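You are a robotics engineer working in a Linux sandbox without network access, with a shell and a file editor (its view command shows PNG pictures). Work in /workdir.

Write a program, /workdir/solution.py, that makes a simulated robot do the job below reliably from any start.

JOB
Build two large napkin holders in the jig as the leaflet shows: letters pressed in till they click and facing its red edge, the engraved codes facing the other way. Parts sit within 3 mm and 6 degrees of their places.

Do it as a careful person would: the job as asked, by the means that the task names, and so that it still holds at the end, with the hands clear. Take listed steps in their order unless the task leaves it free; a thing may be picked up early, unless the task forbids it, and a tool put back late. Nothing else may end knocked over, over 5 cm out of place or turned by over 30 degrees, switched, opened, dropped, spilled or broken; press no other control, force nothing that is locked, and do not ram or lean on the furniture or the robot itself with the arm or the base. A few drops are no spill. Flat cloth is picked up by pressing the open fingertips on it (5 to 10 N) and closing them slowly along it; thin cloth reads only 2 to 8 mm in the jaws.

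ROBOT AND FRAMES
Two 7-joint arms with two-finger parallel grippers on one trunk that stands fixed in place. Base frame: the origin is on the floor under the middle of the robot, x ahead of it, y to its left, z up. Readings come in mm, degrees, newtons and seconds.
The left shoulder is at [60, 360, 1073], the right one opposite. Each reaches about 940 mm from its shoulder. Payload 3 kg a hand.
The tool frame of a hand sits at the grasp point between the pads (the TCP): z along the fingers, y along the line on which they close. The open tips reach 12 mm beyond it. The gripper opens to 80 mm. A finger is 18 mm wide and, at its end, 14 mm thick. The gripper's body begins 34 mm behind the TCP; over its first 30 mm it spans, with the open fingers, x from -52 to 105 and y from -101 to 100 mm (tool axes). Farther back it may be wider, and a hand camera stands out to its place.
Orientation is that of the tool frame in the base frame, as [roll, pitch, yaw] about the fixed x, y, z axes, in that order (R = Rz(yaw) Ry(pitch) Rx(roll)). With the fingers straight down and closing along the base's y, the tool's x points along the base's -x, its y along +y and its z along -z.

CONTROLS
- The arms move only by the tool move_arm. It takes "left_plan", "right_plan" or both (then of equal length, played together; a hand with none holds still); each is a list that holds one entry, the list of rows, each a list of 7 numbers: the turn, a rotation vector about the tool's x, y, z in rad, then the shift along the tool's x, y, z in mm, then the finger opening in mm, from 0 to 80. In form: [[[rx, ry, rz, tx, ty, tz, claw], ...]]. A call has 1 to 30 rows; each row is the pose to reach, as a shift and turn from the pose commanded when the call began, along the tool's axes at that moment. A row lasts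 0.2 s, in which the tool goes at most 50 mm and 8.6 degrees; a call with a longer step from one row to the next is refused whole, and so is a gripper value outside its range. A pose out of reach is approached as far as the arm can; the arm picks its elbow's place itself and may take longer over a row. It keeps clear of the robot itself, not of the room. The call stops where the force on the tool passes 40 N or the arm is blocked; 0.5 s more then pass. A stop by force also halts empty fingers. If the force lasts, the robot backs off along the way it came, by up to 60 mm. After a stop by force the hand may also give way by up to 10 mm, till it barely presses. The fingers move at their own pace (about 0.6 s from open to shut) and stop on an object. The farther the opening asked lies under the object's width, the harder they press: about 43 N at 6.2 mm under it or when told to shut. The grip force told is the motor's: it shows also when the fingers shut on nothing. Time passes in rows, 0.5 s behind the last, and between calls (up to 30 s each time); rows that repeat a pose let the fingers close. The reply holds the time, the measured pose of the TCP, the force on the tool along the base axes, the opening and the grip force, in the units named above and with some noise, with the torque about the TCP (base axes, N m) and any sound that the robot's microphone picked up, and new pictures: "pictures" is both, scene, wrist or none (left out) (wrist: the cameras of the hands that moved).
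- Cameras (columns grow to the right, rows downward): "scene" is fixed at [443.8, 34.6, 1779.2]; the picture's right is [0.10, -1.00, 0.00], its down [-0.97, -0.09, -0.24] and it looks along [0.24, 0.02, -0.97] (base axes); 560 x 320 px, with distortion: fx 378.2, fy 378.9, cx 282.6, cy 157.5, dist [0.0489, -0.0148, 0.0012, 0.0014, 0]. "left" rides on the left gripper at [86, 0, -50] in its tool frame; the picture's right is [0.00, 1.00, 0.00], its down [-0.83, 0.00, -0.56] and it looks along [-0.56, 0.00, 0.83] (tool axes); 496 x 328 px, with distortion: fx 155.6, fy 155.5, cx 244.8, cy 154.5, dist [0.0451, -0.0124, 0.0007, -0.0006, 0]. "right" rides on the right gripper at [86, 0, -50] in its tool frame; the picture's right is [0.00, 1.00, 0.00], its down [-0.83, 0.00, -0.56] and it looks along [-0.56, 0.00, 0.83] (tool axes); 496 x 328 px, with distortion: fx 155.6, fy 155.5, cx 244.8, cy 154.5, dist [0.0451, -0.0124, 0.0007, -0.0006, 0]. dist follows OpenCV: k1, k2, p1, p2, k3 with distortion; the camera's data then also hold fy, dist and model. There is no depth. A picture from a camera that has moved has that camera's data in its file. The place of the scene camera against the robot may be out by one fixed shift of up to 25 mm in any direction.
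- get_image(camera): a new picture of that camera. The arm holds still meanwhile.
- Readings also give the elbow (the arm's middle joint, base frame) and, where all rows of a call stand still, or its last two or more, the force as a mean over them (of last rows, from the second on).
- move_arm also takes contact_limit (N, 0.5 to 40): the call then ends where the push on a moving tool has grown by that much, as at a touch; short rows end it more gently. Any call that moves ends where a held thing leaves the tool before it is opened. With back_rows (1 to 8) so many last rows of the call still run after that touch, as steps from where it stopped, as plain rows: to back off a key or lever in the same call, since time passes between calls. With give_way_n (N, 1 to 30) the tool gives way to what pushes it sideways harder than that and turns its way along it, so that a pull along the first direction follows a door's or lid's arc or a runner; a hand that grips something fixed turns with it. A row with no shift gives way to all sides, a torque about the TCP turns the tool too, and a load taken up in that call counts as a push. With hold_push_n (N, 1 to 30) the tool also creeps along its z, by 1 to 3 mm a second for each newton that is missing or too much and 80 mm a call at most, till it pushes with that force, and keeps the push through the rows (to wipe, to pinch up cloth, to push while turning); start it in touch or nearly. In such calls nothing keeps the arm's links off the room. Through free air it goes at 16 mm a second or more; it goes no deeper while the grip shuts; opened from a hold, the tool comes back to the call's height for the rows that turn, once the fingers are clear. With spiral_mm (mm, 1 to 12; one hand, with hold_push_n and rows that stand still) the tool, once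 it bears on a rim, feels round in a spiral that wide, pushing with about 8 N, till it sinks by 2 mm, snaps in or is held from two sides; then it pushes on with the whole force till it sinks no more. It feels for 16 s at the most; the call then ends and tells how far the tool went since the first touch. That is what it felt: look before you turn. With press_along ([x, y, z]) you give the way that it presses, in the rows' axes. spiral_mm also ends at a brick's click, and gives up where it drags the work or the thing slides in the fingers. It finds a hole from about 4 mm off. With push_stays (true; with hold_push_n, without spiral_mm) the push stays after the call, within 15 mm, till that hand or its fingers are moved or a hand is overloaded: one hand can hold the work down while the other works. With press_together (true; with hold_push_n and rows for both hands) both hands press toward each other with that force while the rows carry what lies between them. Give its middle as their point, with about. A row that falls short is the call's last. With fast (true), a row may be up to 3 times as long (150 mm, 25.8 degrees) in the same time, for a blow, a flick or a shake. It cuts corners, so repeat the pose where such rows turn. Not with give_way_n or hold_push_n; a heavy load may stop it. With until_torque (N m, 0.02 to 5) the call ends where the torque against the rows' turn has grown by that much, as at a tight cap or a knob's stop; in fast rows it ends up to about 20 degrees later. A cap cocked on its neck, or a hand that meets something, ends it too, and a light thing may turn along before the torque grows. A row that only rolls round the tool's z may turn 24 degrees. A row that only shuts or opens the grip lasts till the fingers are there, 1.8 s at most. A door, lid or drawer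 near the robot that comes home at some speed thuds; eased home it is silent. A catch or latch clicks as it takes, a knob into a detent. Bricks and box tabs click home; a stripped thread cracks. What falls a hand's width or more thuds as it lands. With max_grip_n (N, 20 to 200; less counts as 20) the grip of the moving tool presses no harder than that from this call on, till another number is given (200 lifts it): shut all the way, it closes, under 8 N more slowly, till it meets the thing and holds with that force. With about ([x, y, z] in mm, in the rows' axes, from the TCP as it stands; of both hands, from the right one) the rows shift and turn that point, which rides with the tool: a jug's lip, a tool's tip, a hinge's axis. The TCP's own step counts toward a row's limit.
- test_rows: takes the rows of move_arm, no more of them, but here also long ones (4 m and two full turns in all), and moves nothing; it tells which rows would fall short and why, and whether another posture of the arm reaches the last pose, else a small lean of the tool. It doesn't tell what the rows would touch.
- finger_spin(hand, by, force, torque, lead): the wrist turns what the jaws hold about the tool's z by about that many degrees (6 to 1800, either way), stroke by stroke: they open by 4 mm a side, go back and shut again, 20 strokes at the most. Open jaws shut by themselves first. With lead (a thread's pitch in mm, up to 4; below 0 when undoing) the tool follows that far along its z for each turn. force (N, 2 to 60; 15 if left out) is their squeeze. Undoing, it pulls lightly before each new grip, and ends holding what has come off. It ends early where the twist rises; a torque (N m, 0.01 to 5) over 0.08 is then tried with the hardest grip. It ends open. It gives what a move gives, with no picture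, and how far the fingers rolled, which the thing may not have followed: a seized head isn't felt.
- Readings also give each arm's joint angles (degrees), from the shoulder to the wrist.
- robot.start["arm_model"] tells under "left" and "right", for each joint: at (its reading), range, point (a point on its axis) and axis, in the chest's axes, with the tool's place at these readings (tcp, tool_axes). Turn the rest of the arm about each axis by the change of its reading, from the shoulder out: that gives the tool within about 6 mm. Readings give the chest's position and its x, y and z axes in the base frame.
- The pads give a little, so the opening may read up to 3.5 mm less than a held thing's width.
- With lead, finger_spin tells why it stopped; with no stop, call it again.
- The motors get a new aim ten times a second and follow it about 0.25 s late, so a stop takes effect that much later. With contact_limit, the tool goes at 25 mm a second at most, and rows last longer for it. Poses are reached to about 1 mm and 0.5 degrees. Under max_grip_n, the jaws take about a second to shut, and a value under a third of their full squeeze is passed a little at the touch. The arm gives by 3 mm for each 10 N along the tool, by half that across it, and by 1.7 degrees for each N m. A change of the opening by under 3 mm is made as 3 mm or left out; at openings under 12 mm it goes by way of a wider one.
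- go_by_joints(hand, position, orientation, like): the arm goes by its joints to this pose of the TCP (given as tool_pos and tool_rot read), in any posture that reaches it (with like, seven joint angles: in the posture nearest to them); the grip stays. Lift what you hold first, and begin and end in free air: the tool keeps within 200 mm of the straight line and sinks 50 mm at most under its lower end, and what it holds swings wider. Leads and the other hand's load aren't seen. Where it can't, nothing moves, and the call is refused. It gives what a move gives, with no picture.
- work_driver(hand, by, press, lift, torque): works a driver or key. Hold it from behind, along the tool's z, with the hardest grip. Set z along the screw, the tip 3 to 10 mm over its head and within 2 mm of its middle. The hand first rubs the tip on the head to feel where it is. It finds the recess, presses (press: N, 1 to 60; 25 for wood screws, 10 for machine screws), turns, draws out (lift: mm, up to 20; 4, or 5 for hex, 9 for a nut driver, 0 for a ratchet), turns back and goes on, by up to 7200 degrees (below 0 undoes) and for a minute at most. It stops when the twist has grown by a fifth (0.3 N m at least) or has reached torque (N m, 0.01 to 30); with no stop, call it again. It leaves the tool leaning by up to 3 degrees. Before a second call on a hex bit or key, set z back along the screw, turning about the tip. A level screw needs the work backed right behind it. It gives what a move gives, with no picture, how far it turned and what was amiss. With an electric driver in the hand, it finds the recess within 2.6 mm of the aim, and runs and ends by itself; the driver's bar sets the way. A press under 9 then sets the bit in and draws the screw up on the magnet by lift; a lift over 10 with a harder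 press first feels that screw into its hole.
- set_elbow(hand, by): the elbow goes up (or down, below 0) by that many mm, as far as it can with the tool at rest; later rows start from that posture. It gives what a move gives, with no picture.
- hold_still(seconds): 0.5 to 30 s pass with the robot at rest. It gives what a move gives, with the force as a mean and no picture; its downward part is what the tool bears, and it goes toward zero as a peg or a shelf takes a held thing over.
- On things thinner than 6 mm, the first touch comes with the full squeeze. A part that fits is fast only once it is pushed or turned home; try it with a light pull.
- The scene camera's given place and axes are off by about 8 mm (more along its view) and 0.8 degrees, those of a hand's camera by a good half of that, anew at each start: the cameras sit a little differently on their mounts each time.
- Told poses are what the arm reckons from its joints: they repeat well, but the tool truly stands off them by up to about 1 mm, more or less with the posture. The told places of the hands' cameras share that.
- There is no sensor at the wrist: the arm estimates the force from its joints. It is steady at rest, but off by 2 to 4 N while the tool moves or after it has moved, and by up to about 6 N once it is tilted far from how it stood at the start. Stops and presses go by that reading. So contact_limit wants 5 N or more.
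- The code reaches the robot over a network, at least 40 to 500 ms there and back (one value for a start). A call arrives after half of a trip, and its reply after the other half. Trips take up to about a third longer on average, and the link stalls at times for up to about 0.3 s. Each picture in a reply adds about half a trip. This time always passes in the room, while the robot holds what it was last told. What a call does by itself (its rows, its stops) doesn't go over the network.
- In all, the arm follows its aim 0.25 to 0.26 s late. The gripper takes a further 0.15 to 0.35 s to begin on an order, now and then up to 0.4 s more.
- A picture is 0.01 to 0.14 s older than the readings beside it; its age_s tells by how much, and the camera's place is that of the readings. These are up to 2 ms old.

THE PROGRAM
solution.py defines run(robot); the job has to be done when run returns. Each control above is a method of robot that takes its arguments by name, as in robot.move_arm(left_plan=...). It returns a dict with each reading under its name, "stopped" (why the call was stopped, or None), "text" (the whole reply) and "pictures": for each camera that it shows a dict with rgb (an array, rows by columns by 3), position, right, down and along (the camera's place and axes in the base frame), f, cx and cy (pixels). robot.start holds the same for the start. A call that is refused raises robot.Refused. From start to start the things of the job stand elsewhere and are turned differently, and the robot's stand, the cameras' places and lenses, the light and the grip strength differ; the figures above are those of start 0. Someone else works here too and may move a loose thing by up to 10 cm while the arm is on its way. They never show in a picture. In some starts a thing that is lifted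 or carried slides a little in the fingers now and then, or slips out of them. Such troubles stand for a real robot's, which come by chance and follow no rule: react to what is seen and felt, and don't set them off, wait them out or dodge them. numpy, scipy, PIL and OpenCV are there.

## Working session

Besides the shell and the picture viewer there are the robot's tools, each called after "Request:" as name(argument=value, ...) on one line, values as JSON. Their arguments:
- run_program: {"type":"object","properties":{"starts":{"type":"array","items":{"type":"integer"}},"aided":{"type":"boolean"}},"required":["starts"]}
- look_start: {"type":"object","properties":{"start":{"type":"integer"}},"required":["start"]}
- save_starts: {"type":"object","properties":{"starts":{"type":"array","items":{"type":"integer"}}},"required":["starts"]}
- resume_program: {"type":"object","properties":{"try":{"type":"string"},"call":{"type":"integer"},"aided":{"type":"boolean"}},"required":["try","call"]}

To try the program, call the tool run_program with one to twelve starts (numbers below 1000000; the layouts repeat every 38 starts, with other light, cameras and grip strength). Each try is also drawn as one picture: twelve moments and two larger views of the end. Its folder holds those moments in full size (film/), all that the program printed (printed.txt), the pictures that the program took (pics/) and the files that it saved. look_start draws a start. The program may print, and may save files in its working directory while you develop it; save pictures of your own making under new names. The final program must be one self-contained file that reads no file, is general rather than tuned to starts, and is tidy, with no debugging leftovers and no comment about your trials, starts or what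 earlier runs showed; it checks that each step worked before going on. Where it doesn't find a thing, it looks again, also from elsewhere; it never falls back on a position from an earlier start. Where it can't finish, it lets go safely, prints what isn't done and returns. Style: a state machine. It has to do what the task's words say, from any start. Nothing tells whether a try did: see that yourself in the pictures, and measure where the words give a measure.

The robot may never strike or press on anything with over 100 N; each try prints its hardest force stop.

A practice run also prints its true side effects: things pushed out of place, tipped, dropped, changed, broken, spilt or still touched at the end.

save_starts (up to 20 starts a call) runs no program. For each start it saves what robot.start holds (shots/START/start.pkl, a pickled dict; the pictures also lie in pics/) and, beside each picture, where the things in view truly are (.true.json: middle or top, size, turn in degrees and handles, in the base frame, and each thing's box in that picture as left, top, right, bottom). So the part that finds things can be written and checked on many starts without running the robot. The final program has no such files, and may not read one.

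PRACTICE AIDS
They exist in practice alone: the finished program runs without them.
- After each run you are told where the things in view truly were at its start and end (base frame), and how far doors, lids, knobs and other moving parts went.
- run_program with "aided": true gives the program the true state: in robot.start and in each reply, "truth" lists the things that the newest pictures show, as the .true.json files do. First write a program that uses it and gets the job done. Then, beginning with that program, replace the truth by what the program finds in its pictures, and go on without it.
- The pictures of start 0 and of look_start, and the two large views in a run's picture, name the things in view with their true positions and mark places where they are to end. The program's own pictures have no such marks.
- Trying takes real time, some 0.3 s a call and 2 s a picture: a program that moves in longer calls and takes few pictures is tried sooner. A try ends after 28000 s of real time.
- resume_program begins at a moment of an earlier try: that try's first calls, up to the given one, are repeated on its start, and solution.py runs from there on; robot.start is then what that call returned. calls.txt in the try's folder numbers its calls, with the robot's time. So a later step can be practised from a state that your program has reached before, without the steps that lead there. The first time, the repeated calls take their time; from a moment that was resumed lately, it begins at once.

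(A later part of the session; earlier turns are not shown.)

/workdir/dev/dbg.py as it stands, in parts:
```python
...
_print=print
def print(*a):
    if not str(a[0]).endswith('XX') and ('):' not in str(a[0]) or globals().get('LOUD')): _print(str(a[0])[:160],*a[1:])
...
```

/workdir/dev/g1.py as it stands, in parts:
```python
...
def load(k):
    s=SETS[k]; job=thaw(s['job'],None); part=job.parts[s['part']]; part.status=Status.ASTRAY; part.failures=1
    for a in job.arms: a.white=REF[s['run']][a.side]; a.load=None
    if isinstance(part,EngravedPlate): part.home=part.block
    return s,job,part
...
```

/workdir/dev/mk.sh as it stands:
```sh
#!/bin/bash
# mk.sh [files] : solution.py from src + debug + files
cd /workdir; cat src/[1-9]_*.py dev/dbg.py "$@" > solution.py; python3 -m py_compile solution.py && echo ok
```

Request:
resume_program(try="081_start26", call=238, aided=true)

```text
start 26: the program ran to its end; ended at 439 s after 18 calls; force stops 0; side effects: none; picture: runs/082_start26/film.png
truly, at the start (base frame, mm): large slotted foot middle [605.0, 220.0, 758.0], turned -90.0 degrees; large engraved plate middle [695.0, 220.0, 804.0], turned -90.0 degrees; large drilled plate middle [828.0, 220.0, 797.0], turned -90.0 degrees; large slotted foot middle [605.0, -410.0, 758.0], turned -90.0 degrees; large engraved plate middle [695.0, -410.0, 804.0], turned -90.0 degrees; large drilled plate middle [828.0, -410.0, 797.0], turned -90.0 degrees; large letter k middle [676.0, 46.0, 755.0], turned -90.0 degrees; large letter n middle [676.0, -26.0, 755.0], turned -90.0 degrees; large digit eight middle [608.0, 10.0, 755.0], turned -90.0 degrees; large digit five middle [608.0, 62.0, 755.0], turned -90.0 degrees; large digit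 eight middle [608.0, -42.0, 755.0], turned -90.0 degrees; large letter k middle [676.0, -236.0, 755.0], turned -90.0 degrees; large letter n middle [676.0, -164.0, 755.0], turned -90.0 degrees; large digit eight middle [608.0, -148.0, 755.0], turned -90.0 degrees; large digit five middle [608.0, -252.0, 755.0], turned -90.0 degrees; large digit eight middle [608.0, -200.0, 755.0], turned -90.0 degrees
truly, at the end (base frame, mm): large slotted foot middle [805.0, 0.0, 753.0], turned -90.0 degrees; large engraved plate middle [695.0, 220.0, 804.0], turned -90.0 degrees; large drilled plate middle [828.0, 220.0, 797.0], turned -90.0 degrees; large slotted foot middle [805.0, -190.0, 753.0], turned -90.0 degrees; large engraved plate middle [695.0, -410.0, 804.0], turned -90.0 degrees; large drilled plate middle [741.0, 225.0, 796.0], turned 86.0 degrees; large letter k middle [676.0, 46.0, 755.0], turned -90.0 degrees; large letter n middle [664.0, -34.0, 755.0], turned -90.0 degrees; large digit eight middle [608.0, 10.0, 755.0], turned -90.0 degrees; large digit five middle [608.0, 62.0, 755.0], turned -90.0 degrees; large digit eight middle [608.0, -42.0, 755.0], turned -90.0 degrees; large letter k middle [676.0, -236.0, 755.0], turned -90.0 degrees; large letter n middle [676.0, -164.0, 755.0], turned -90.0 degrees; large digit eight middle [608.0, -148.0, 755.0], turned -90.0 degrees; large digit five middle [608.0, -252.0, 755.0], turned -90.0 degrees; large digit eight middle [608.0, -200.0, 755.0], turned -90.0 degrees
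right [722. -93. 837.] [([828, 220, 797], -90.0, 0), ([741, 225, 796], 86.0, 90)]
right [722. -92. 960.] [([828, 220, 797], -90.0, 0), ([741, 225, 796], 86.0, 90)]
right [ 560. -220. 1010.] [([828, 220, 797], -90.0, 0), ([741, 225, 796], 86.0, 90)]
right [ 560. -220. 1010.] [([828, 220, 797], -90.0, 0), ([741, 225, 796], 86.0, 90)]
right [ 560. -220. 1010.] [([828, 220, 797], -90.0, 0), ([741, 225, 796], 86.0, 90)]
right [ 430. -370. 1000.] [([828, 220, 797], -90.0, 0), ([741, 225, 796], 86.0, 90)]
left [ 560.  220. 1010.] [([828, 220, 797], -90.0, 0), ([741, 225, 796], 86.0, 90)]
left [ 560.  220. 1010.] [([828, 220, 797], -90.0, 0), ([741, 225, 796], 86.0, 90)]
left [ 429.  370. 1000.] [([828, 220, 797], -90.0, 0), ([741, 225, 796], 86.0, 90)]
stopped
```

```bash
cd /workdir; sed -n 226,240p runs/081_start26/calls.txt | cut -c1-220; cat > /tmp/t.py <<'EOF'
def main(robot):
    ims=[]
    def shot():
        g=robot.get_image(camera='scene'); ims.append(np.asarray(g['pictures']['scene']['rgb']))
        _print(g['time_s'],g['right_tool_pos'],g['left_tool_pos'],[([round(c) for c in t['centre']],t['yaw'],t['tilt']) for t in g['truth'] if 'drilled' in t['name']])
    shot()
    for w in (28,30,33,33,33):
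        robot.move_arm(right_plan=[[[0,0,0,0,0,0,w]]]); shot()
    cv2.imwrite('o.png',np.vstack([np.hstack(ims[k:k+2]) for k in (0,2,4)])[...,::-1])
EOF
dev/mk.sh /tmp/t.py
```

```text
226 400.7 s move_arm
227 401.8 s move_arm
228 402.6 s move_arm
229 403.8 s move_arm
230 405.9 s move_arm
231 408.2 s go_by_joints
232 410.1 s go_by_joints
233 411.7 s go_by_joints
234 413.6 s go_by_joints
235 415.0 s move_arm
236 416.2 s move_arm
237 418.4 s move_arm
238 420.6 s move_arm
239 421.6 s move_arm
240 423.0 s move_arm
ok
```

Request:
resume_program(try="081_start26", call=236, aided=true)

```text
start 26: the program crashed; ended at 416 s after 1 calls; force stops 0; side effects: nh plate1 is still touched; picture: runs/083_start26/film.png
truly, at the start (base frame, mm): large slotted foot middle [605.0, 220.0, 758.0], turned -90.0 degrees; large engraved plate middle [695.0, 220.0, 804.0], turned -90.0 degrees; large drilled plate middle [828.0, 220.0, 797.0], turned -90.0 degrees; large slotted foot middle [605.0, -410.0, 758.0], turned -90.0 degrees; large engraved plate middle [695.0, -410.0, 804.0], turned -90.0 degrees; large drilled plate middle [828.0, -410.0, 797.0], turned -90.0 degrees; large letter k middle [676.0, 46.0, 755.0], turned -90.0 degrees; large letter n middle [676.0, -26.0, 755.0], turned -90.0 degrees; large digit eight middle [608.0, 10.0, 755.0], turned -90.0 degrees; large digit five middle [608.0, 62.0, 755.0], turned -90.0 degrees; large digit eight middle [608.0, -42.0, 755.0], turned -90.0 degrees; large letter k middle [676.0, -236.0, 755.0], turned -90.0 degrees; large letter n middle [676.0, -164.0, 755.0], turned -90.0 degrees; large digit eight middle [608.0, -148.0, 755.0], turned -90.0 degrees; large digit five middle [608.0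, -252.0, 755.0], turned -90.0 degrees; large digit eight middle [608.0, -200.0, 755.0], turned -90.0 degrees
truly, at the end (base frame, mm): large slotted foot middle [805.0, 0.0, 753.0], turned -90.0 degrees; large engraved plate middle [695.0, 220.0, 804.0], turned -90.0 degrees; large drilled plate middle [828.0, 220.0, 797.0], turned -90.0 degrees; large slotted foot middle [805.0, -190.0, 753.0], turned -90.0 degrees; large engraved plate middle [695.0, -410.0, 804.0], turned -90.0 degrees; large drilled plate middle [752.0, -51.0, 893.0], turned -90.0 degrees; large letter k middle [676.0, 46.0, 755.0], turned -90.0 degrees; large letter n middle [664.0, -34.0, 755.0], turned -90.0 degrees; large digit eight middle [608.0, 10.0, 755.0], turned -90.0 degrees; large digit five middle [608.0, 62.0, 755.0], turned -90.0 degrees; large digit eight middle [608.0, -42.0, 755.0], turned -90.0 degrees; large letter k middle [676.0, -236.0, 755.0], turned -90.0 degrees; large letter n middle [676.0, -164.0, 755.0], turned -90.0 degrees; large digit eight middle [608.0, -148.0, 755.0], turned -90.0 degrees; large digit five middle [608.0, -252.0, 755.0], turned -90.0 degrees; large digit eight middle [608.0, -200.0, 755.0], turned -90.0 degrees
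Traceback (most recent call last):
  File "solution.py", line 2415, in run
    try: main(Counting(robot))
         ~~~~^^^^^^^^^^^^^^^^^
  File "solution.py", line 2424, in main
    shot()
    ~~~~^^
  File "solution.py", line 2423, in shot
    _print(g['time_s'],g['right_tool_pos'],g['left_tool_pos'],[([round(c) for c in t['centre']],t['yaw'],t['tilt']) for t in g['truth'] if 'drilled' in t['name']])
           ~^^^^^^^^^^
KeyError: 'time_s'
```

```bash
cd /workdir; sed -i "s/_print(g\['time_s'\],g\['right_tool_pos'\],g\['left_tool_pos'\],/_print(/" /tmp/t.py; dev/mk.sh /tmp/t.py
```

```text
ok
```

Request:
resume_program(try="081_start26", call=236, aided=true)

```text
start 26: the program ran to its end; ended at 422 s after 11 calls; force stops 0; side effects: none; picture: runs/084_start26/film.png
truly, at the start (base frame, mm): large slotted foot middle [605.0, 220.0, 758.0], turned -90.0 degrees; large engraved plate middle [695.0, 220.0, 804.0], turned -90.0 degrees; large drilled plate middle [828.0, 220.0, 797.0], turned -90.0 degrees; large slotted foot middle [605.0, -410.0, 758.0], turned -90.0 degrees; large engraved plate middle [695.0, -410.0, 804.0], turned -90.0 degrees; large drilled plate middle [828.0, -410.0, 797.0], turned -90.0 degrees; large letter k middle [676.0, 46.0, 755.0], turned -90.0 degrees; large letter n middle [676.0, -26.0, 755.0], turned -90.0 degrees; large digit eight middle [608.0, 10.0, 755.0], turned -90.0 degrees; large digit five middle [608.0, 62.0, 755.0], turned -90.0 degrees; large digit eight middle [608.0, -42.0, 755.0], turned -90.0 degrees; large letter k middle [676.0, -236.0, 755.0], turned -90.0 degrees; large letter n middle [676.0, -164.0, 755.0], turned -90.0 degrees; large digit eight middle [608.0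, -148.0, 755.0], turned -90.0 degrees; large digit five middle [608.0, -252.0, 755.0], turned -90.0 degrees; large digit eight middle [608.0, -200.0, 755.0], turned -90.0 degrees
truly, at the end (base frame, mm): large slotted foot middle [805.0, 0.0, 753.0], turned -90.0 degrees; large engraved plate middle [692.0, 220.0, 804.0], turned -90.0 degrees; large drilled plate middle [828.0, 220.0, 797.0], turned -90.0 degrees; large slotted foot middle [805.0, -190.0, 753.0], turned -90.0 degrees; large engraved plate middle [695.0, -410.0, 804.0], turned -90.0 degrees; large drilled plate middle [739.0, 215.0, 777.0], turned 90.0 degrees; large letter k middle [676.0, 46.0, 755.0], turned -90.0 degrees; large letter n middle [664.0, -34.0, 755.0], turned -90.0 degrees; large digit eight middle [608.0, 10.0, 755.0], turned -90.0 degrees; large digit five middle [608.0, 62.0, 755.0], turned -90.0 degrees; large digit eight middle [608.0, -42.0, 755.0], turned -90.0 degrees; large letter k middle [676.0, -236.0, 755.0], turned -90.0 degrees; large letter n middle [676.0, -164.0, 755.0], turned -90.0 degrees; large digit eight middle [608.0, -148.0, 755.0], turned -90.0 degrees; large digit five middle [608.0, -252.0, 755.0], turned -90.0 degrees; large digit eight middle [608.0, -200.0, 755.0], turned -90.0 degrees
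[([828, 220, 797], -90.0, 0), ([752, -50, 894], -90.0, 90)]
[([828, 220, 797], -90.0, 0), ([739, 215, 777], 90.0, 141)]
[([828, 220, 797], -90.0, 0), ([739, 215, 777], 90.0, 142)]
[([828, 220, 797], -90.0, 0), ([739, 215, 777], 90.0, 142)]
[([828, 220, 797], -90.0, 0), ([739, 215, 777], 90.0, 142)]
[([828, 220, 797], -90.0, 0), ([739, 215, 777], 90.0, 142)]
```

```bash
cd /workdir; cat dev/k4.py; grep -l "plate it slipped" runs/0[0-7]*/notes.txt | while read f; do grep -B3 "plate it slipped" $f | grep -v "==" | grep -q INJECT || { echo $f; grep -B3 "plate it slipped" $f | cut -c1-150; }; done
```

```text
import glob,re,sys,collections
seen=set(); n=0
for d in sorted(sum([glob.glob(f'/workdir/runs/{r}_*') for r in sys.argv[1:]],[])):
    try: T=open(d+'/notes.txt').read()
    except: continue
    out=[]
    for seg in re.split(r'\n(?=\S+ == )',T):
        m=re.match(r'\S+ == (\w+):(\S+) ',seg)
        if m and 'INJECT' not in seg and ('slipped out' in seg): out.append(m.group(1)[:4]+':'+m.group(2))
    n+=1
    if out: print(d[-12:].split('/')[-1],len(re.findall('== TAKE',T)),*out)
print(n)
runs/069_start26/notes.txt
[339,64] off [ 0.23 -0.63  1.64 -9.2  -4.91 -0.32]
[340,64]   ! move_arm stopped in row 2 (left hand): the held thing left the tool; the commanded pose is now the measured one
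[340,64] MOVE FAILED target [746.68 -97.94 856.54  99.62 -89.56  80.95] at [747.8 -98.3 862.2  74.9 -88.2 105.8] q [  33.4   59.8   10.3   78.9 -136. 
[340,64] FAILED RECOVER right drilled plate it slipped out of the left hand
runs/070_start11/notes.txt
[1525,143] == TAKE:right_engraved_plate 3618
[1529,143] joints right [ 47.  29. -45. 103. -16.  60. 104.] 6.7
[1531,143]   ! go_by_joints heard: thud | stopped (left hand): the held thing left the tool; the commanded pose is now the measured one
[1531,143] FAILED TAKE right engraved plate it slipped out of the left hand
runs/070_start12/notes.txt
[1167,153] seize left engraved plate 5.20 5.50
[1168,153]   ! move_arm stopped in row 4 (left hand): the held thing left the tool; the commanded pose is now the measured one
[1168,153] MOVE FAILED target [701.49 375.83 882.25 175.86  34.14 -92.69] at [701.7 375.5 882.5 175.7  34.1 -92.9] q [ 41.8  42.3 -41.2 101.7  -9.2  5
[1168,153] FAILED TAKE left engraved plate it slipped out of the left hand
runs/070_start5/notes.txt
[249,47] held [ 0.59  1.24  0.47  0.03 -0.29 -0.19] 0.45 8
[251,47]   ! move_arm heard: thud, thud | stopped in row 6 (left hand): the held thing left the tool; the commanded pose is now the measured one
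[251,47] MOVE FAILED target [630.6  225.21 913.74 180.     0.    -0.28] at [635.2 251.7 911.3 179.9  -0.1  -0.1] q [   5.7   18.4    5.1  119.4   -2.3
[251,47] FAILED INSTALL right drilled plate it slipped out of the left hand
runs/072_start13/notes.txt
[1195,11] refused [ 730.09   24.89  913.94 -158.12  -28.02   24.46] it found no way there; nothing moved
[1197,11] joints left [  32.   26.   -3.  104. -125.   35.  -40.] 3.3
[1200,12] held [-26.32 -12.17   2.6    0.35   0.43   5.75] 0.80 0
[1203,12] FAILED INSTALL right engraved plate it slipped out of the right hand
runs/074_start3/notes.txt
[276,51] held [ 0.2   0.47  0.03  0.19 -0.44 -0.31] 0.70 7
[277,51]   ! move_arm stopped in row 3 (left hand): the held thing left the tool; the commanded pose is now the measured one
[277,51] MOVE FAILED target [771.85 412.1  890.   180.     0.     0.04] at [ 771.7  412.5  890.2 -179.8   -0.1    0. ] q [  -5.9   40.5    2.1   86.1 
[277,51] FAILED INSTALL right drilled plate it slipped out of the left hand
runs/079_start18/notes.txt
[299,53] FAILED INSTALL left drilled plate the right arm was stopped (stopped in row 3 (left hand): the held thing left the tool; the commanded pose i
[299,53] == RECOVER:left_drilled_plate 528
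[300,53] MOVE FAILED target [752.88  48.89 957.06 179.68  34.83  90.05] at [753.   48.3 957.1 179.8  35.   90.2] q [ 14.7  40.1   4.9  81.8  38.5  52.
[300,53] FAILED RECOVER left drilled plate it slipped out of the left hand
```

```bash
cd /workdir; grep -A22 "FIND:right_engraved_plate " runs/081_start17/notes.txt | cut -c1-170; grep -h "rear\|insert" runs/081_start17/notes.txt | tail -24 | cut -c1-130 | awk 'NR%3==1'; python3 - <<'EOF'
import pickle
L=pickle.load(open(f'/workdir/runs/081_start17/log.pkl','rb'))
for k in range(66,75): print(k,L[k]['side'],L[k]['call'],[([round(c,1) for c in t['centre']],t['yaw'],t['tilt']) for t in L[k]['truth'] if ('plate' in t['name'] or 'foot' in t['name']) and t['centre'][1]<50])
EOF
```

```text
[393,67] == FIND:right_engraved_plate 684
[396,67] joints left [  32.   -1.  -16.  129.   -0.   52. -119.] 1.6
[399,68] foot [-0.    0.    0.16 -0.07  0.2   0.1 ] [-0.06 -0.07 -0.2  -0.29 -0.09  0.3 ] 1.00
[404,70] find right engraved plate [ 0.52 -1.48  0.81 -0.01 -0.04 -0.2 ] 0.68 0
[404,70] == TAKE:right_engraved_plate 701
[408,70] joints right [ 43.  44. -33.  75. -11.  77. 110.] 7.1
[411,70] seize right engraved plate 5.20 5.50
[415,70] joints right [ 29.  30. -23.  95.  13.  57.   2.] 3.4
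[416,70] joints right [   5.   29.   -3.   97.   43.   61. -112.] 3.5
[417,70] == INSTALL:right_engraved_plate 731
[420,70] joints left [  29.   -8.  -12.  148. -148.   34.  -23.] 4.2
[423,71] rear [ 0.24  3.3  -1.82 -0.9   1.04  0.32] 0.67
[427,71] insert 0.00 0.00 [-0.54  5.61  8.28  8.5  -0.1  -0.12] [ 0.3 -0.3  3.4]
[431,71] insert -1.60 0.00 [-0.84  4.81  7.57  8.5  -0.   -0.12] [ 0.7 -1.8  2.7]
[435,71] insert 1.60 0.00 [ 1.01  5.37  7.99  8.48 -0.1  -0.32] [0.5 0.6 3.1]
[438,71] insert 0.00 -1.30 [-0.16  5.31  8.48  8.08 -0.02 -0.28] [1.7 0.  3.5]
[444,71] insert 0.00 1.30 [ 0.17 10.04  6.18  9.25 -0.02 -0.1 ] [-1.4 -1.6 10.6]
[448,71] insert -1.60 -1.30 [-0.28  3.63  7.94  8.24 -0.03 -0.3 ] [ 0.1 -4.  10.5]
[451,71] insert -1.60 1.30 [-1.22  7.45  6.65  9.04 -0.   -0.48] [-1.2 -1.5  6.5]
[454,71] insert 1.60 -1.30 [ 1.17  5.38  8.41  7.99 -0.06 -0.37] [-0.5  0.4  5.8]
[459,71] insert 1.60 1.30 [ 1.5  10.19  6.27  8.92 -0.09 -0.07] [-1.6 -1.6 10.5]
[459,71] FAILED INSTALL right engraved plate its tabs did not find their slots
[459,71] == RECOVER:right_engraved_plate 845
[545,72] insert 1.60 -2.60 [ 1.45 10.46  9.04  7.75  0.11 -0.25] [0.5 0.6 9.8]
[556,73] insert 0.00 0.00 [ 0.05  5.22  8.04  8.59  0.04 -0.13] [1.2 0.2 3.1]
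[566,73] insert 0.00 -1.30 [-0.3   4.93  8.39  8.01 -0.06 -0.07] [ 0.9 -0.7  2.4]
[576,73] insert -1.60 1.30 [-1.29  9.91  6.78  9.22  0.08 -0.3 ] [-2.4 -0.8 10. ]
[586,73] insert -3.20 0.00 [-3.62 10.4   7.13  8.64  0.08 -0.34] [-0.8  0.3  8.8]
[597,73] insert 0.00 2.60 [ 0.6  10.11  5.3   9.16  0.04 -0.19] [-1.4 -0.7  9.5]
[608,73] insert 3.20 -1.30 [ 3.38 10.06  8.03  8.18  0.03 -0.09] [-0.2 -0.2 10.8]
[617,73] insert -1.60 2.60 [-2.13  9.96  5.57  9.33 -0.07 -0.11] [-0.4  0.4  8.4]
66 right 376 [([833.0, -40.0, 805.0], -90.0, 90), ([855.0, -40.0, 753.0], -90.0, 0), ([745.0, -260.0, 804.0], -90.0, 90)]
67 left 393 [([833.0, -40.0, 805.0], -90.0, 90), ([855.0, -40.0, 753.0], -90.0, 0), ([745.0, -260.0, 804.0], -90.0, 90)]
68 right 399 [([833.0, -40.0, 805.0], -90.0, 90), ([855.0, -40.0, 753.0], -90.0, 0), ([745.0, -260.0, 804.0], -90.0, 90)]
69 right 402 [([833.0, -40.0, 805.0], -90.0, 90), ([855.0, -40.0, 753.0], -90.0, 0), ([745.0, -260.0, 804.0], -90.0, 90)]
70 right 404 [([833.0, -40.0, 805.0], -90.0, 90), ([855.0, -40.0, 753.0], -90.0, 0), ([745.0, -260.0, 804.0], -90.0, 90)]
71 left 423 [([833.0, -40.0, 805.0], -90.0, 90), ([855.0, -40.0, 753.0], -90.0, 0), ([870.0, -40.0, 935.0], 90.0, 82)]
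72 left 464 [([833.0, -41.0, 805.0], -90.0, 90), ([855.0, -41.0, 753.0], -90.0, 0), ([870.0, -39.0, 932.0], 90.0, 82)]
73 left 553 [([833.0, -40.0, 805.0], -90.0, 90), ([855.0, -40.0, 753.0], -90.0, 0), ([870.0, -39.0, 932.0], 90.0, 82)]
74 right 641 [([830.0, -40.0, 806.0], -90.0, 94), ([855.0, -40.0, 753.0], -90.0, 0), ([861.0, -311.0, 810.0], -12.0, 72)]
```

```bash
cd /workdir; for s in 22 19; do grep -A22 "RESTOCK:right_foot " runs/081_start$s/notes.txt | grep -v joints | cut -c1-170 | head -14; done; python3 - <<'EOF'
import pickle
for s,r in ((22,range(46,53)),(19,range(49,56))):
  L=pickle.load(open(f'/workdir/runs/081_start{s}/log.pkl','rb'))
  for k in r: print(k,L[k]['side'],L[k]['call'],[([round(c,1) for c in t['centre']],t['yaw'],t['tilt']) for t in L[k]['truth'] if ('foot' in t['name']) and t['centre'][1]<20])
EOF
```

```text
[234,47] == RESTOCK:right_foot 399
[239,47] move right 58.00 3.62 3.88 [ 0. -5. 85.] [ 2. -1. 90.] [95. -0. 10.  1.  0.  0.] True
[248,47] seize right foot 57.20 58.00
[250,48] in hand [ 9.83  0.08 -0.42  0.28 -0.73  0.58] 0.76
[254,48] == INSTALL:right_foot 441
[255,49] held [-0.02 -0.03 -0.03 -0.1   0.04  0.04] 0.88
[257,50] held [-0.    0.   -0.06  0.17 -0.01 -0.05] 0.90
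[260,50] down 3.50 0.00 0.00 2.66 [-8.5 -3.9 11.3]
[262,50] down 3.50 -1.20 0.00 2.66 [-7.3 -5.3 11.4]
[265,50] down 3.50 1.20 0.00 2.96 [ 0.   1.4 10.2]
[267,50] down 3.50 0.00 -1.20 2.76 [ 0.9 -2.2  8.7]
[269,50] down 3.50 0.00 1.20 2.56 [-5.1 -3.   9.2]
[272,50] down 3.50 -1.20 -1.20 2.86 [-5.8 -3.2  9.2]
[274,50] down 3.50 -1.20 1.20 2.76 [-7.3 -4.1 12.1]
[253,50] == RESTOCK:right_foot 476
[258,50] move right 58.00 6.69 6.94 [ 0. -6. 88.] [-0. -1. 90.] [95. -0. 10.  1.  0.  0.] True
[267,50] seize right foot 57.10 58.00
[269,51] in hand [ 9.83 -0.19  0.03  0.09 -0.28 -0.68] 0.77
[273,51] == INSTALL:right_foot 529
[274,52] held [-0.06 -0.05 -0.02 -0.12  0.02  0.  ] 0.84
[276,53] held [ 0.01  0.01 -0.01  0.14 -0.01  0.  ] 0.79
[279,53] down 1.00 0.00 0.00 3.57 [-7.   0.6 14.7]
[281,53] down 1.00 -1.20 0.00 3.77 [-8.4 -2.  14.6]
[283,53] down 1.00 1.20 0.00 4.47 [-7.  -0.5 14.1]
[285,53] down 1.00 0.00 -1.20 3.87 [-6.9 -2.  14.5]
[287,53] down 1.00 0.00 1.20 4.37 [-7.7 -1.8 13.8]
[291,53] down 1.00 -1.20 -1.20 3.67 [-8.3 -1.5 13.9]
[295,53] down 1.00 -1.20 1.20 4.37 [-3.9 -0.4 12.7]
46 right 229 [([517.0, -260.0, 754.0], -86.0, 14)]
47 right 234 [([517.0, -260.0, 754.0], -86.0, 14)]
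48 right 250 [([517.0, -261.0, 769.0], -86.0, 14)]
49 right 255 [([755.0, -40.0, 779.0], -90.0, 11)]
50 right 257 [([755.0, -41.0, 779.0], -90.0, 4)]
51 right 282 [([756.0, -42.0, 772.0], -89.0, 4)]
52 right 284 [([755.0, -41.0, 779.0], -90.0, 2)]
49 right 248 [([462.0, -362.0, 752.0], -88.0, 15)]
50 right 253 [([462.0, -362.0, 752.0], -88.0, 15)]
51 right 269 [([463.0, -362.0, 768.0], -88.0, 15)]
52 right 274 [([706.0, -141.0, 779.0], -90.0, 11)]
53 right 276 [([706.0, -142.0, 779.0], -90.0, 1)]
54 right 301 [([707.0, -143.0, 772.0], -90.0, 1)]
55 right 303 [([706.0, -141.0, 779.0], -90.0, 1)]
```

```bash
cd /workdir; cat dev/lib.py; cat dev/k3.py; grep "examine\|lead" runs/081_start6/notes.txt | head -14 | cut -c1-150;  grep "examine\|lead" runs/081_start19/notes.txt | awk '$(NF-1)>0.35 || /lead.*\[-[23]/' | head -12 | cut -c1-150
```

```text
import glob,pickle,json,sys
from PIL import Image, ImageDraw
exec(''.join(open(f).read() for f in sorted(glob.glob('/workdir/src/[1-9]_*.py'))+['/workdir/dev/dbg.py']))
np.set_printoptions(precision=2,suppress=True,linewidth=170)
def overlay(view,items,s=3,box_=None,gain=1.3):
    im=Image.fromarray(np.clip(view.rgb*255*gain*(0.75+.25*view.free[...,None]),0,255).astype(np.uint8)); im=im.resize((im.width*s,im.height*s),Image.BICUBIC); d=ImageDraw.Draw(im); allp=[]
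    for shape,pose in items:
        for p in view.project(apply(pose,np.vstack([shape.points,shape.holes]))):
            x,y=(p+.5)*s; d.ellipse([x-1,y-1,x+.5,y+.5],fill=(0,255,255))
            if p[0]>-500: allp.append((x,y))
    if box_ is True and allp:
        a=np.array(allp); lo=np.maximum(a.min(0)-20*s,0); hi=np.minimum(a.max(0)+20*s,im.size); im=im.crop((*lo.astype(int),*hi.astype(int)))
    return np.array(im)
def show(rows,f='/workdir/v/a.png'):
    R=[]
    for r in rows:
        H=max(i.shape[0] for i in r); R.append(np.hstack([np.pad(i,((0,H-i.shape[0]),(0,2),(0,0))) for i in r]))
    W=max(i.shape[1] for i in R); Image.fromarray(np.vstack([np.pad(i,((0,2),(0,W-i.shape[1]),(0,0))) for i in R])).save(f)
def desc(p): return np.r_[p[:3,3],Rotation.from_matrix(p[:3,:3]).as_euler('xyz',degrees=True)]
def loadlog(run):
    d=rundir(run); return pickle.load(open(d+'/log.pkl','rb'))
def mkview(l,mount=None,white=None): return View(l['cam'],l.get('told',camera_pose(l['cam'])),l['mount'] if mount is None else mount,l.get('white',np.ones(3,np.float32)) if white is None else white,l['pose'],l['w'])
def flat(view,plane,half,s,gain=1.4,step=10,pts=None):
    im,_=view.flatten(view.rgb,plane,half,s); im=Image.fromarray(np.clip(im*255*gain,0,255).astype(np.uint8)); d=ImageDraw.Draw(im); cx,cy=im.width//2,im.height//2
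    if step:
        for u in range(-int(half[0])//step*step,int(half[0])+1,step):
            for v in range(-int(half[1])//step*step,int(half[1])+1,step):
                r=1.5 if u==0 or v==0 else .6; d.ellipse([cx+u*s-r,cy-v*s-r,cx+u*s+r,cy-v*s+r],fill=(0,255,255))
            if u%(2*step)==0: d.text((cx+u*s,2),str(u),fill=(255,255,0))
        for v in range(-int(half[1])//step*step,int(half[1])+1,step):
            if v%(2*step)==0: d.text((2,cy-v*s),str(v),fill=(255,255,0))
    if pts is not None:
        for p in pts: d.ellipse([cx+p[0]*s-.8,cy-p[1]*s-.8,cx+p[0]*s+.8,cy-p[1]*s+.8],fill=(255,0,255))
    return np.array(im)
def loadjob(run,name):
    d=rundir(run); return thaw(pickle.load(open(d+'/check.pkl','rb'))[name][2],None)
def rundir(run):
    import os
    return f'/workdir/runs/{run}' if os.path.isdir(f'/workdir/runs/{run}') else sorted(glob.glob(f'/workdir/runs/{run}*'))[0]
exec(open('/workdir/dev/lib.py').read())
Arm.reaches=lambda self,*t: True
def D(job,p): return '%s y%.0f t%.0f'%(apply(inv(job.kits[0].jig),p[:3,3]).round(0),heading(inv(job.kits[0].jig)@p),angle_between(p[:3,2],UP))
job=loadjob(sys.argv[1],sys.argv[2]); part=job.part
print(part.name,D(job,part.pose),part.failures,part.moves)
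r=Restock(part,job.kits,job.others()); G=r.grasps()
W=collections=Counter(round(g.width) for g in G); print(W)
for w in W:
    g=min((g for g in G if round(g.width)==w),key=lambda g:g.cost); ms=[m for g in G if round(g.width)==w for m in r.placing(g,part.home,0)]
    m=min(ms,key=lambda m:m.cost,default=None)
    print(w,'best grasp %.1f'%g.cost,g.arm.side,g.arm.attitude(g.tool)[[0,1,3]].round(),'| home',len(ms),m and ('%.1f %.1f'%(m.grasp.cost,m.cost),m.grasp.arm.side,m.grasp.arm.attitude(m.grasp.tool)[[0,1,3]].round(),m.grasp.arm.attitude(m.tool)[[0,1,3]].round()))
m=r.choose(G); print(m and (m.cost,D(job,m.target)))
[106,29] examine left N [-7.38 12.14 -0.46 -0.29 -0.33  0.06] 0.70 3
[118,32] examine left N [-7.54 12.08 -0.35 -0.27 -0.61  0.11] 0.66 6
[160,36] examine left N [-0.09  0.39 -0.39 -0.31  0.1  -0.35] 0.74 3
[172,39] examine left N [-0.17  0.41 -0.42 -0.26  0.31 -0.41] 0.73 6
[290,56] lead [-43.   -22.    15.25] 0.31
[302,59] lead [-283.  -61.   -2.] 0.29
[320,62] examine left drilled plate [-630.09  -83.74  -56.35  178.88    0.05  162.27] 0.05 3
[336,65] examine left drilled plate [-623.74  -87.35  -63.64   10.89   12.82  -10.06] 0.03 6
[336,65] lead [-130.    -13.     15.38] 0.27
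[348,68] examine left drilled plate [-555.57  -57.37   20.75  105.46   16.26 -145.26] 0.12 2
[362,71] examine left drilled plate [-627.74  -90.35  -24.4  -141.22   -0.02  179.77] 0.49 4
[362,71] lead [ -55.  -151.    18.3] 0.25
[448,90] lead [-367.  -85.   -2.] 0.45
[466,93] examine left drilled plate [-627.71  -62.22  -49.52  171.8    -3.29   -4.96] 0.05 3
[108,29] examine left N [-8.15 11.88  0.17  0.23 -0.28  0.02] 0.91 3
[154,33] examine left N [-0.24  0.57  0.05  0.03 -0.25 -0.07] 0.89 3
[239,47] examine right foot [  0.3  -44.53  -5.64  15.5    0.05   2.06] 0.79 3
[253,50] examine right foot [  0.88 -44.02  -5.68  15.59   0.08   2.25] 0.77 6
[354,59] examine right foot [ -0.27 213.95  46.12   0.05  -0.19  -0.19] 0.62 3
[384,66] lead [257.     5.    56.28] 0.54
[411,72] lead [179.   -34.     4.98] 0.35
[440,78] examine right foot [ -0.49 213.98  46.74  -0.3    0.21  -0.12] 0.61 6
[527,89] lead [-265.  -58.   -2.] 0.36
[563,95] lead [-40.   -28.    16.01] 0.29
[579,98] lead [ -55.  -151.    18.3] 0.22
[595,101] lead [-352.  -67.   -2.] 0.22
```

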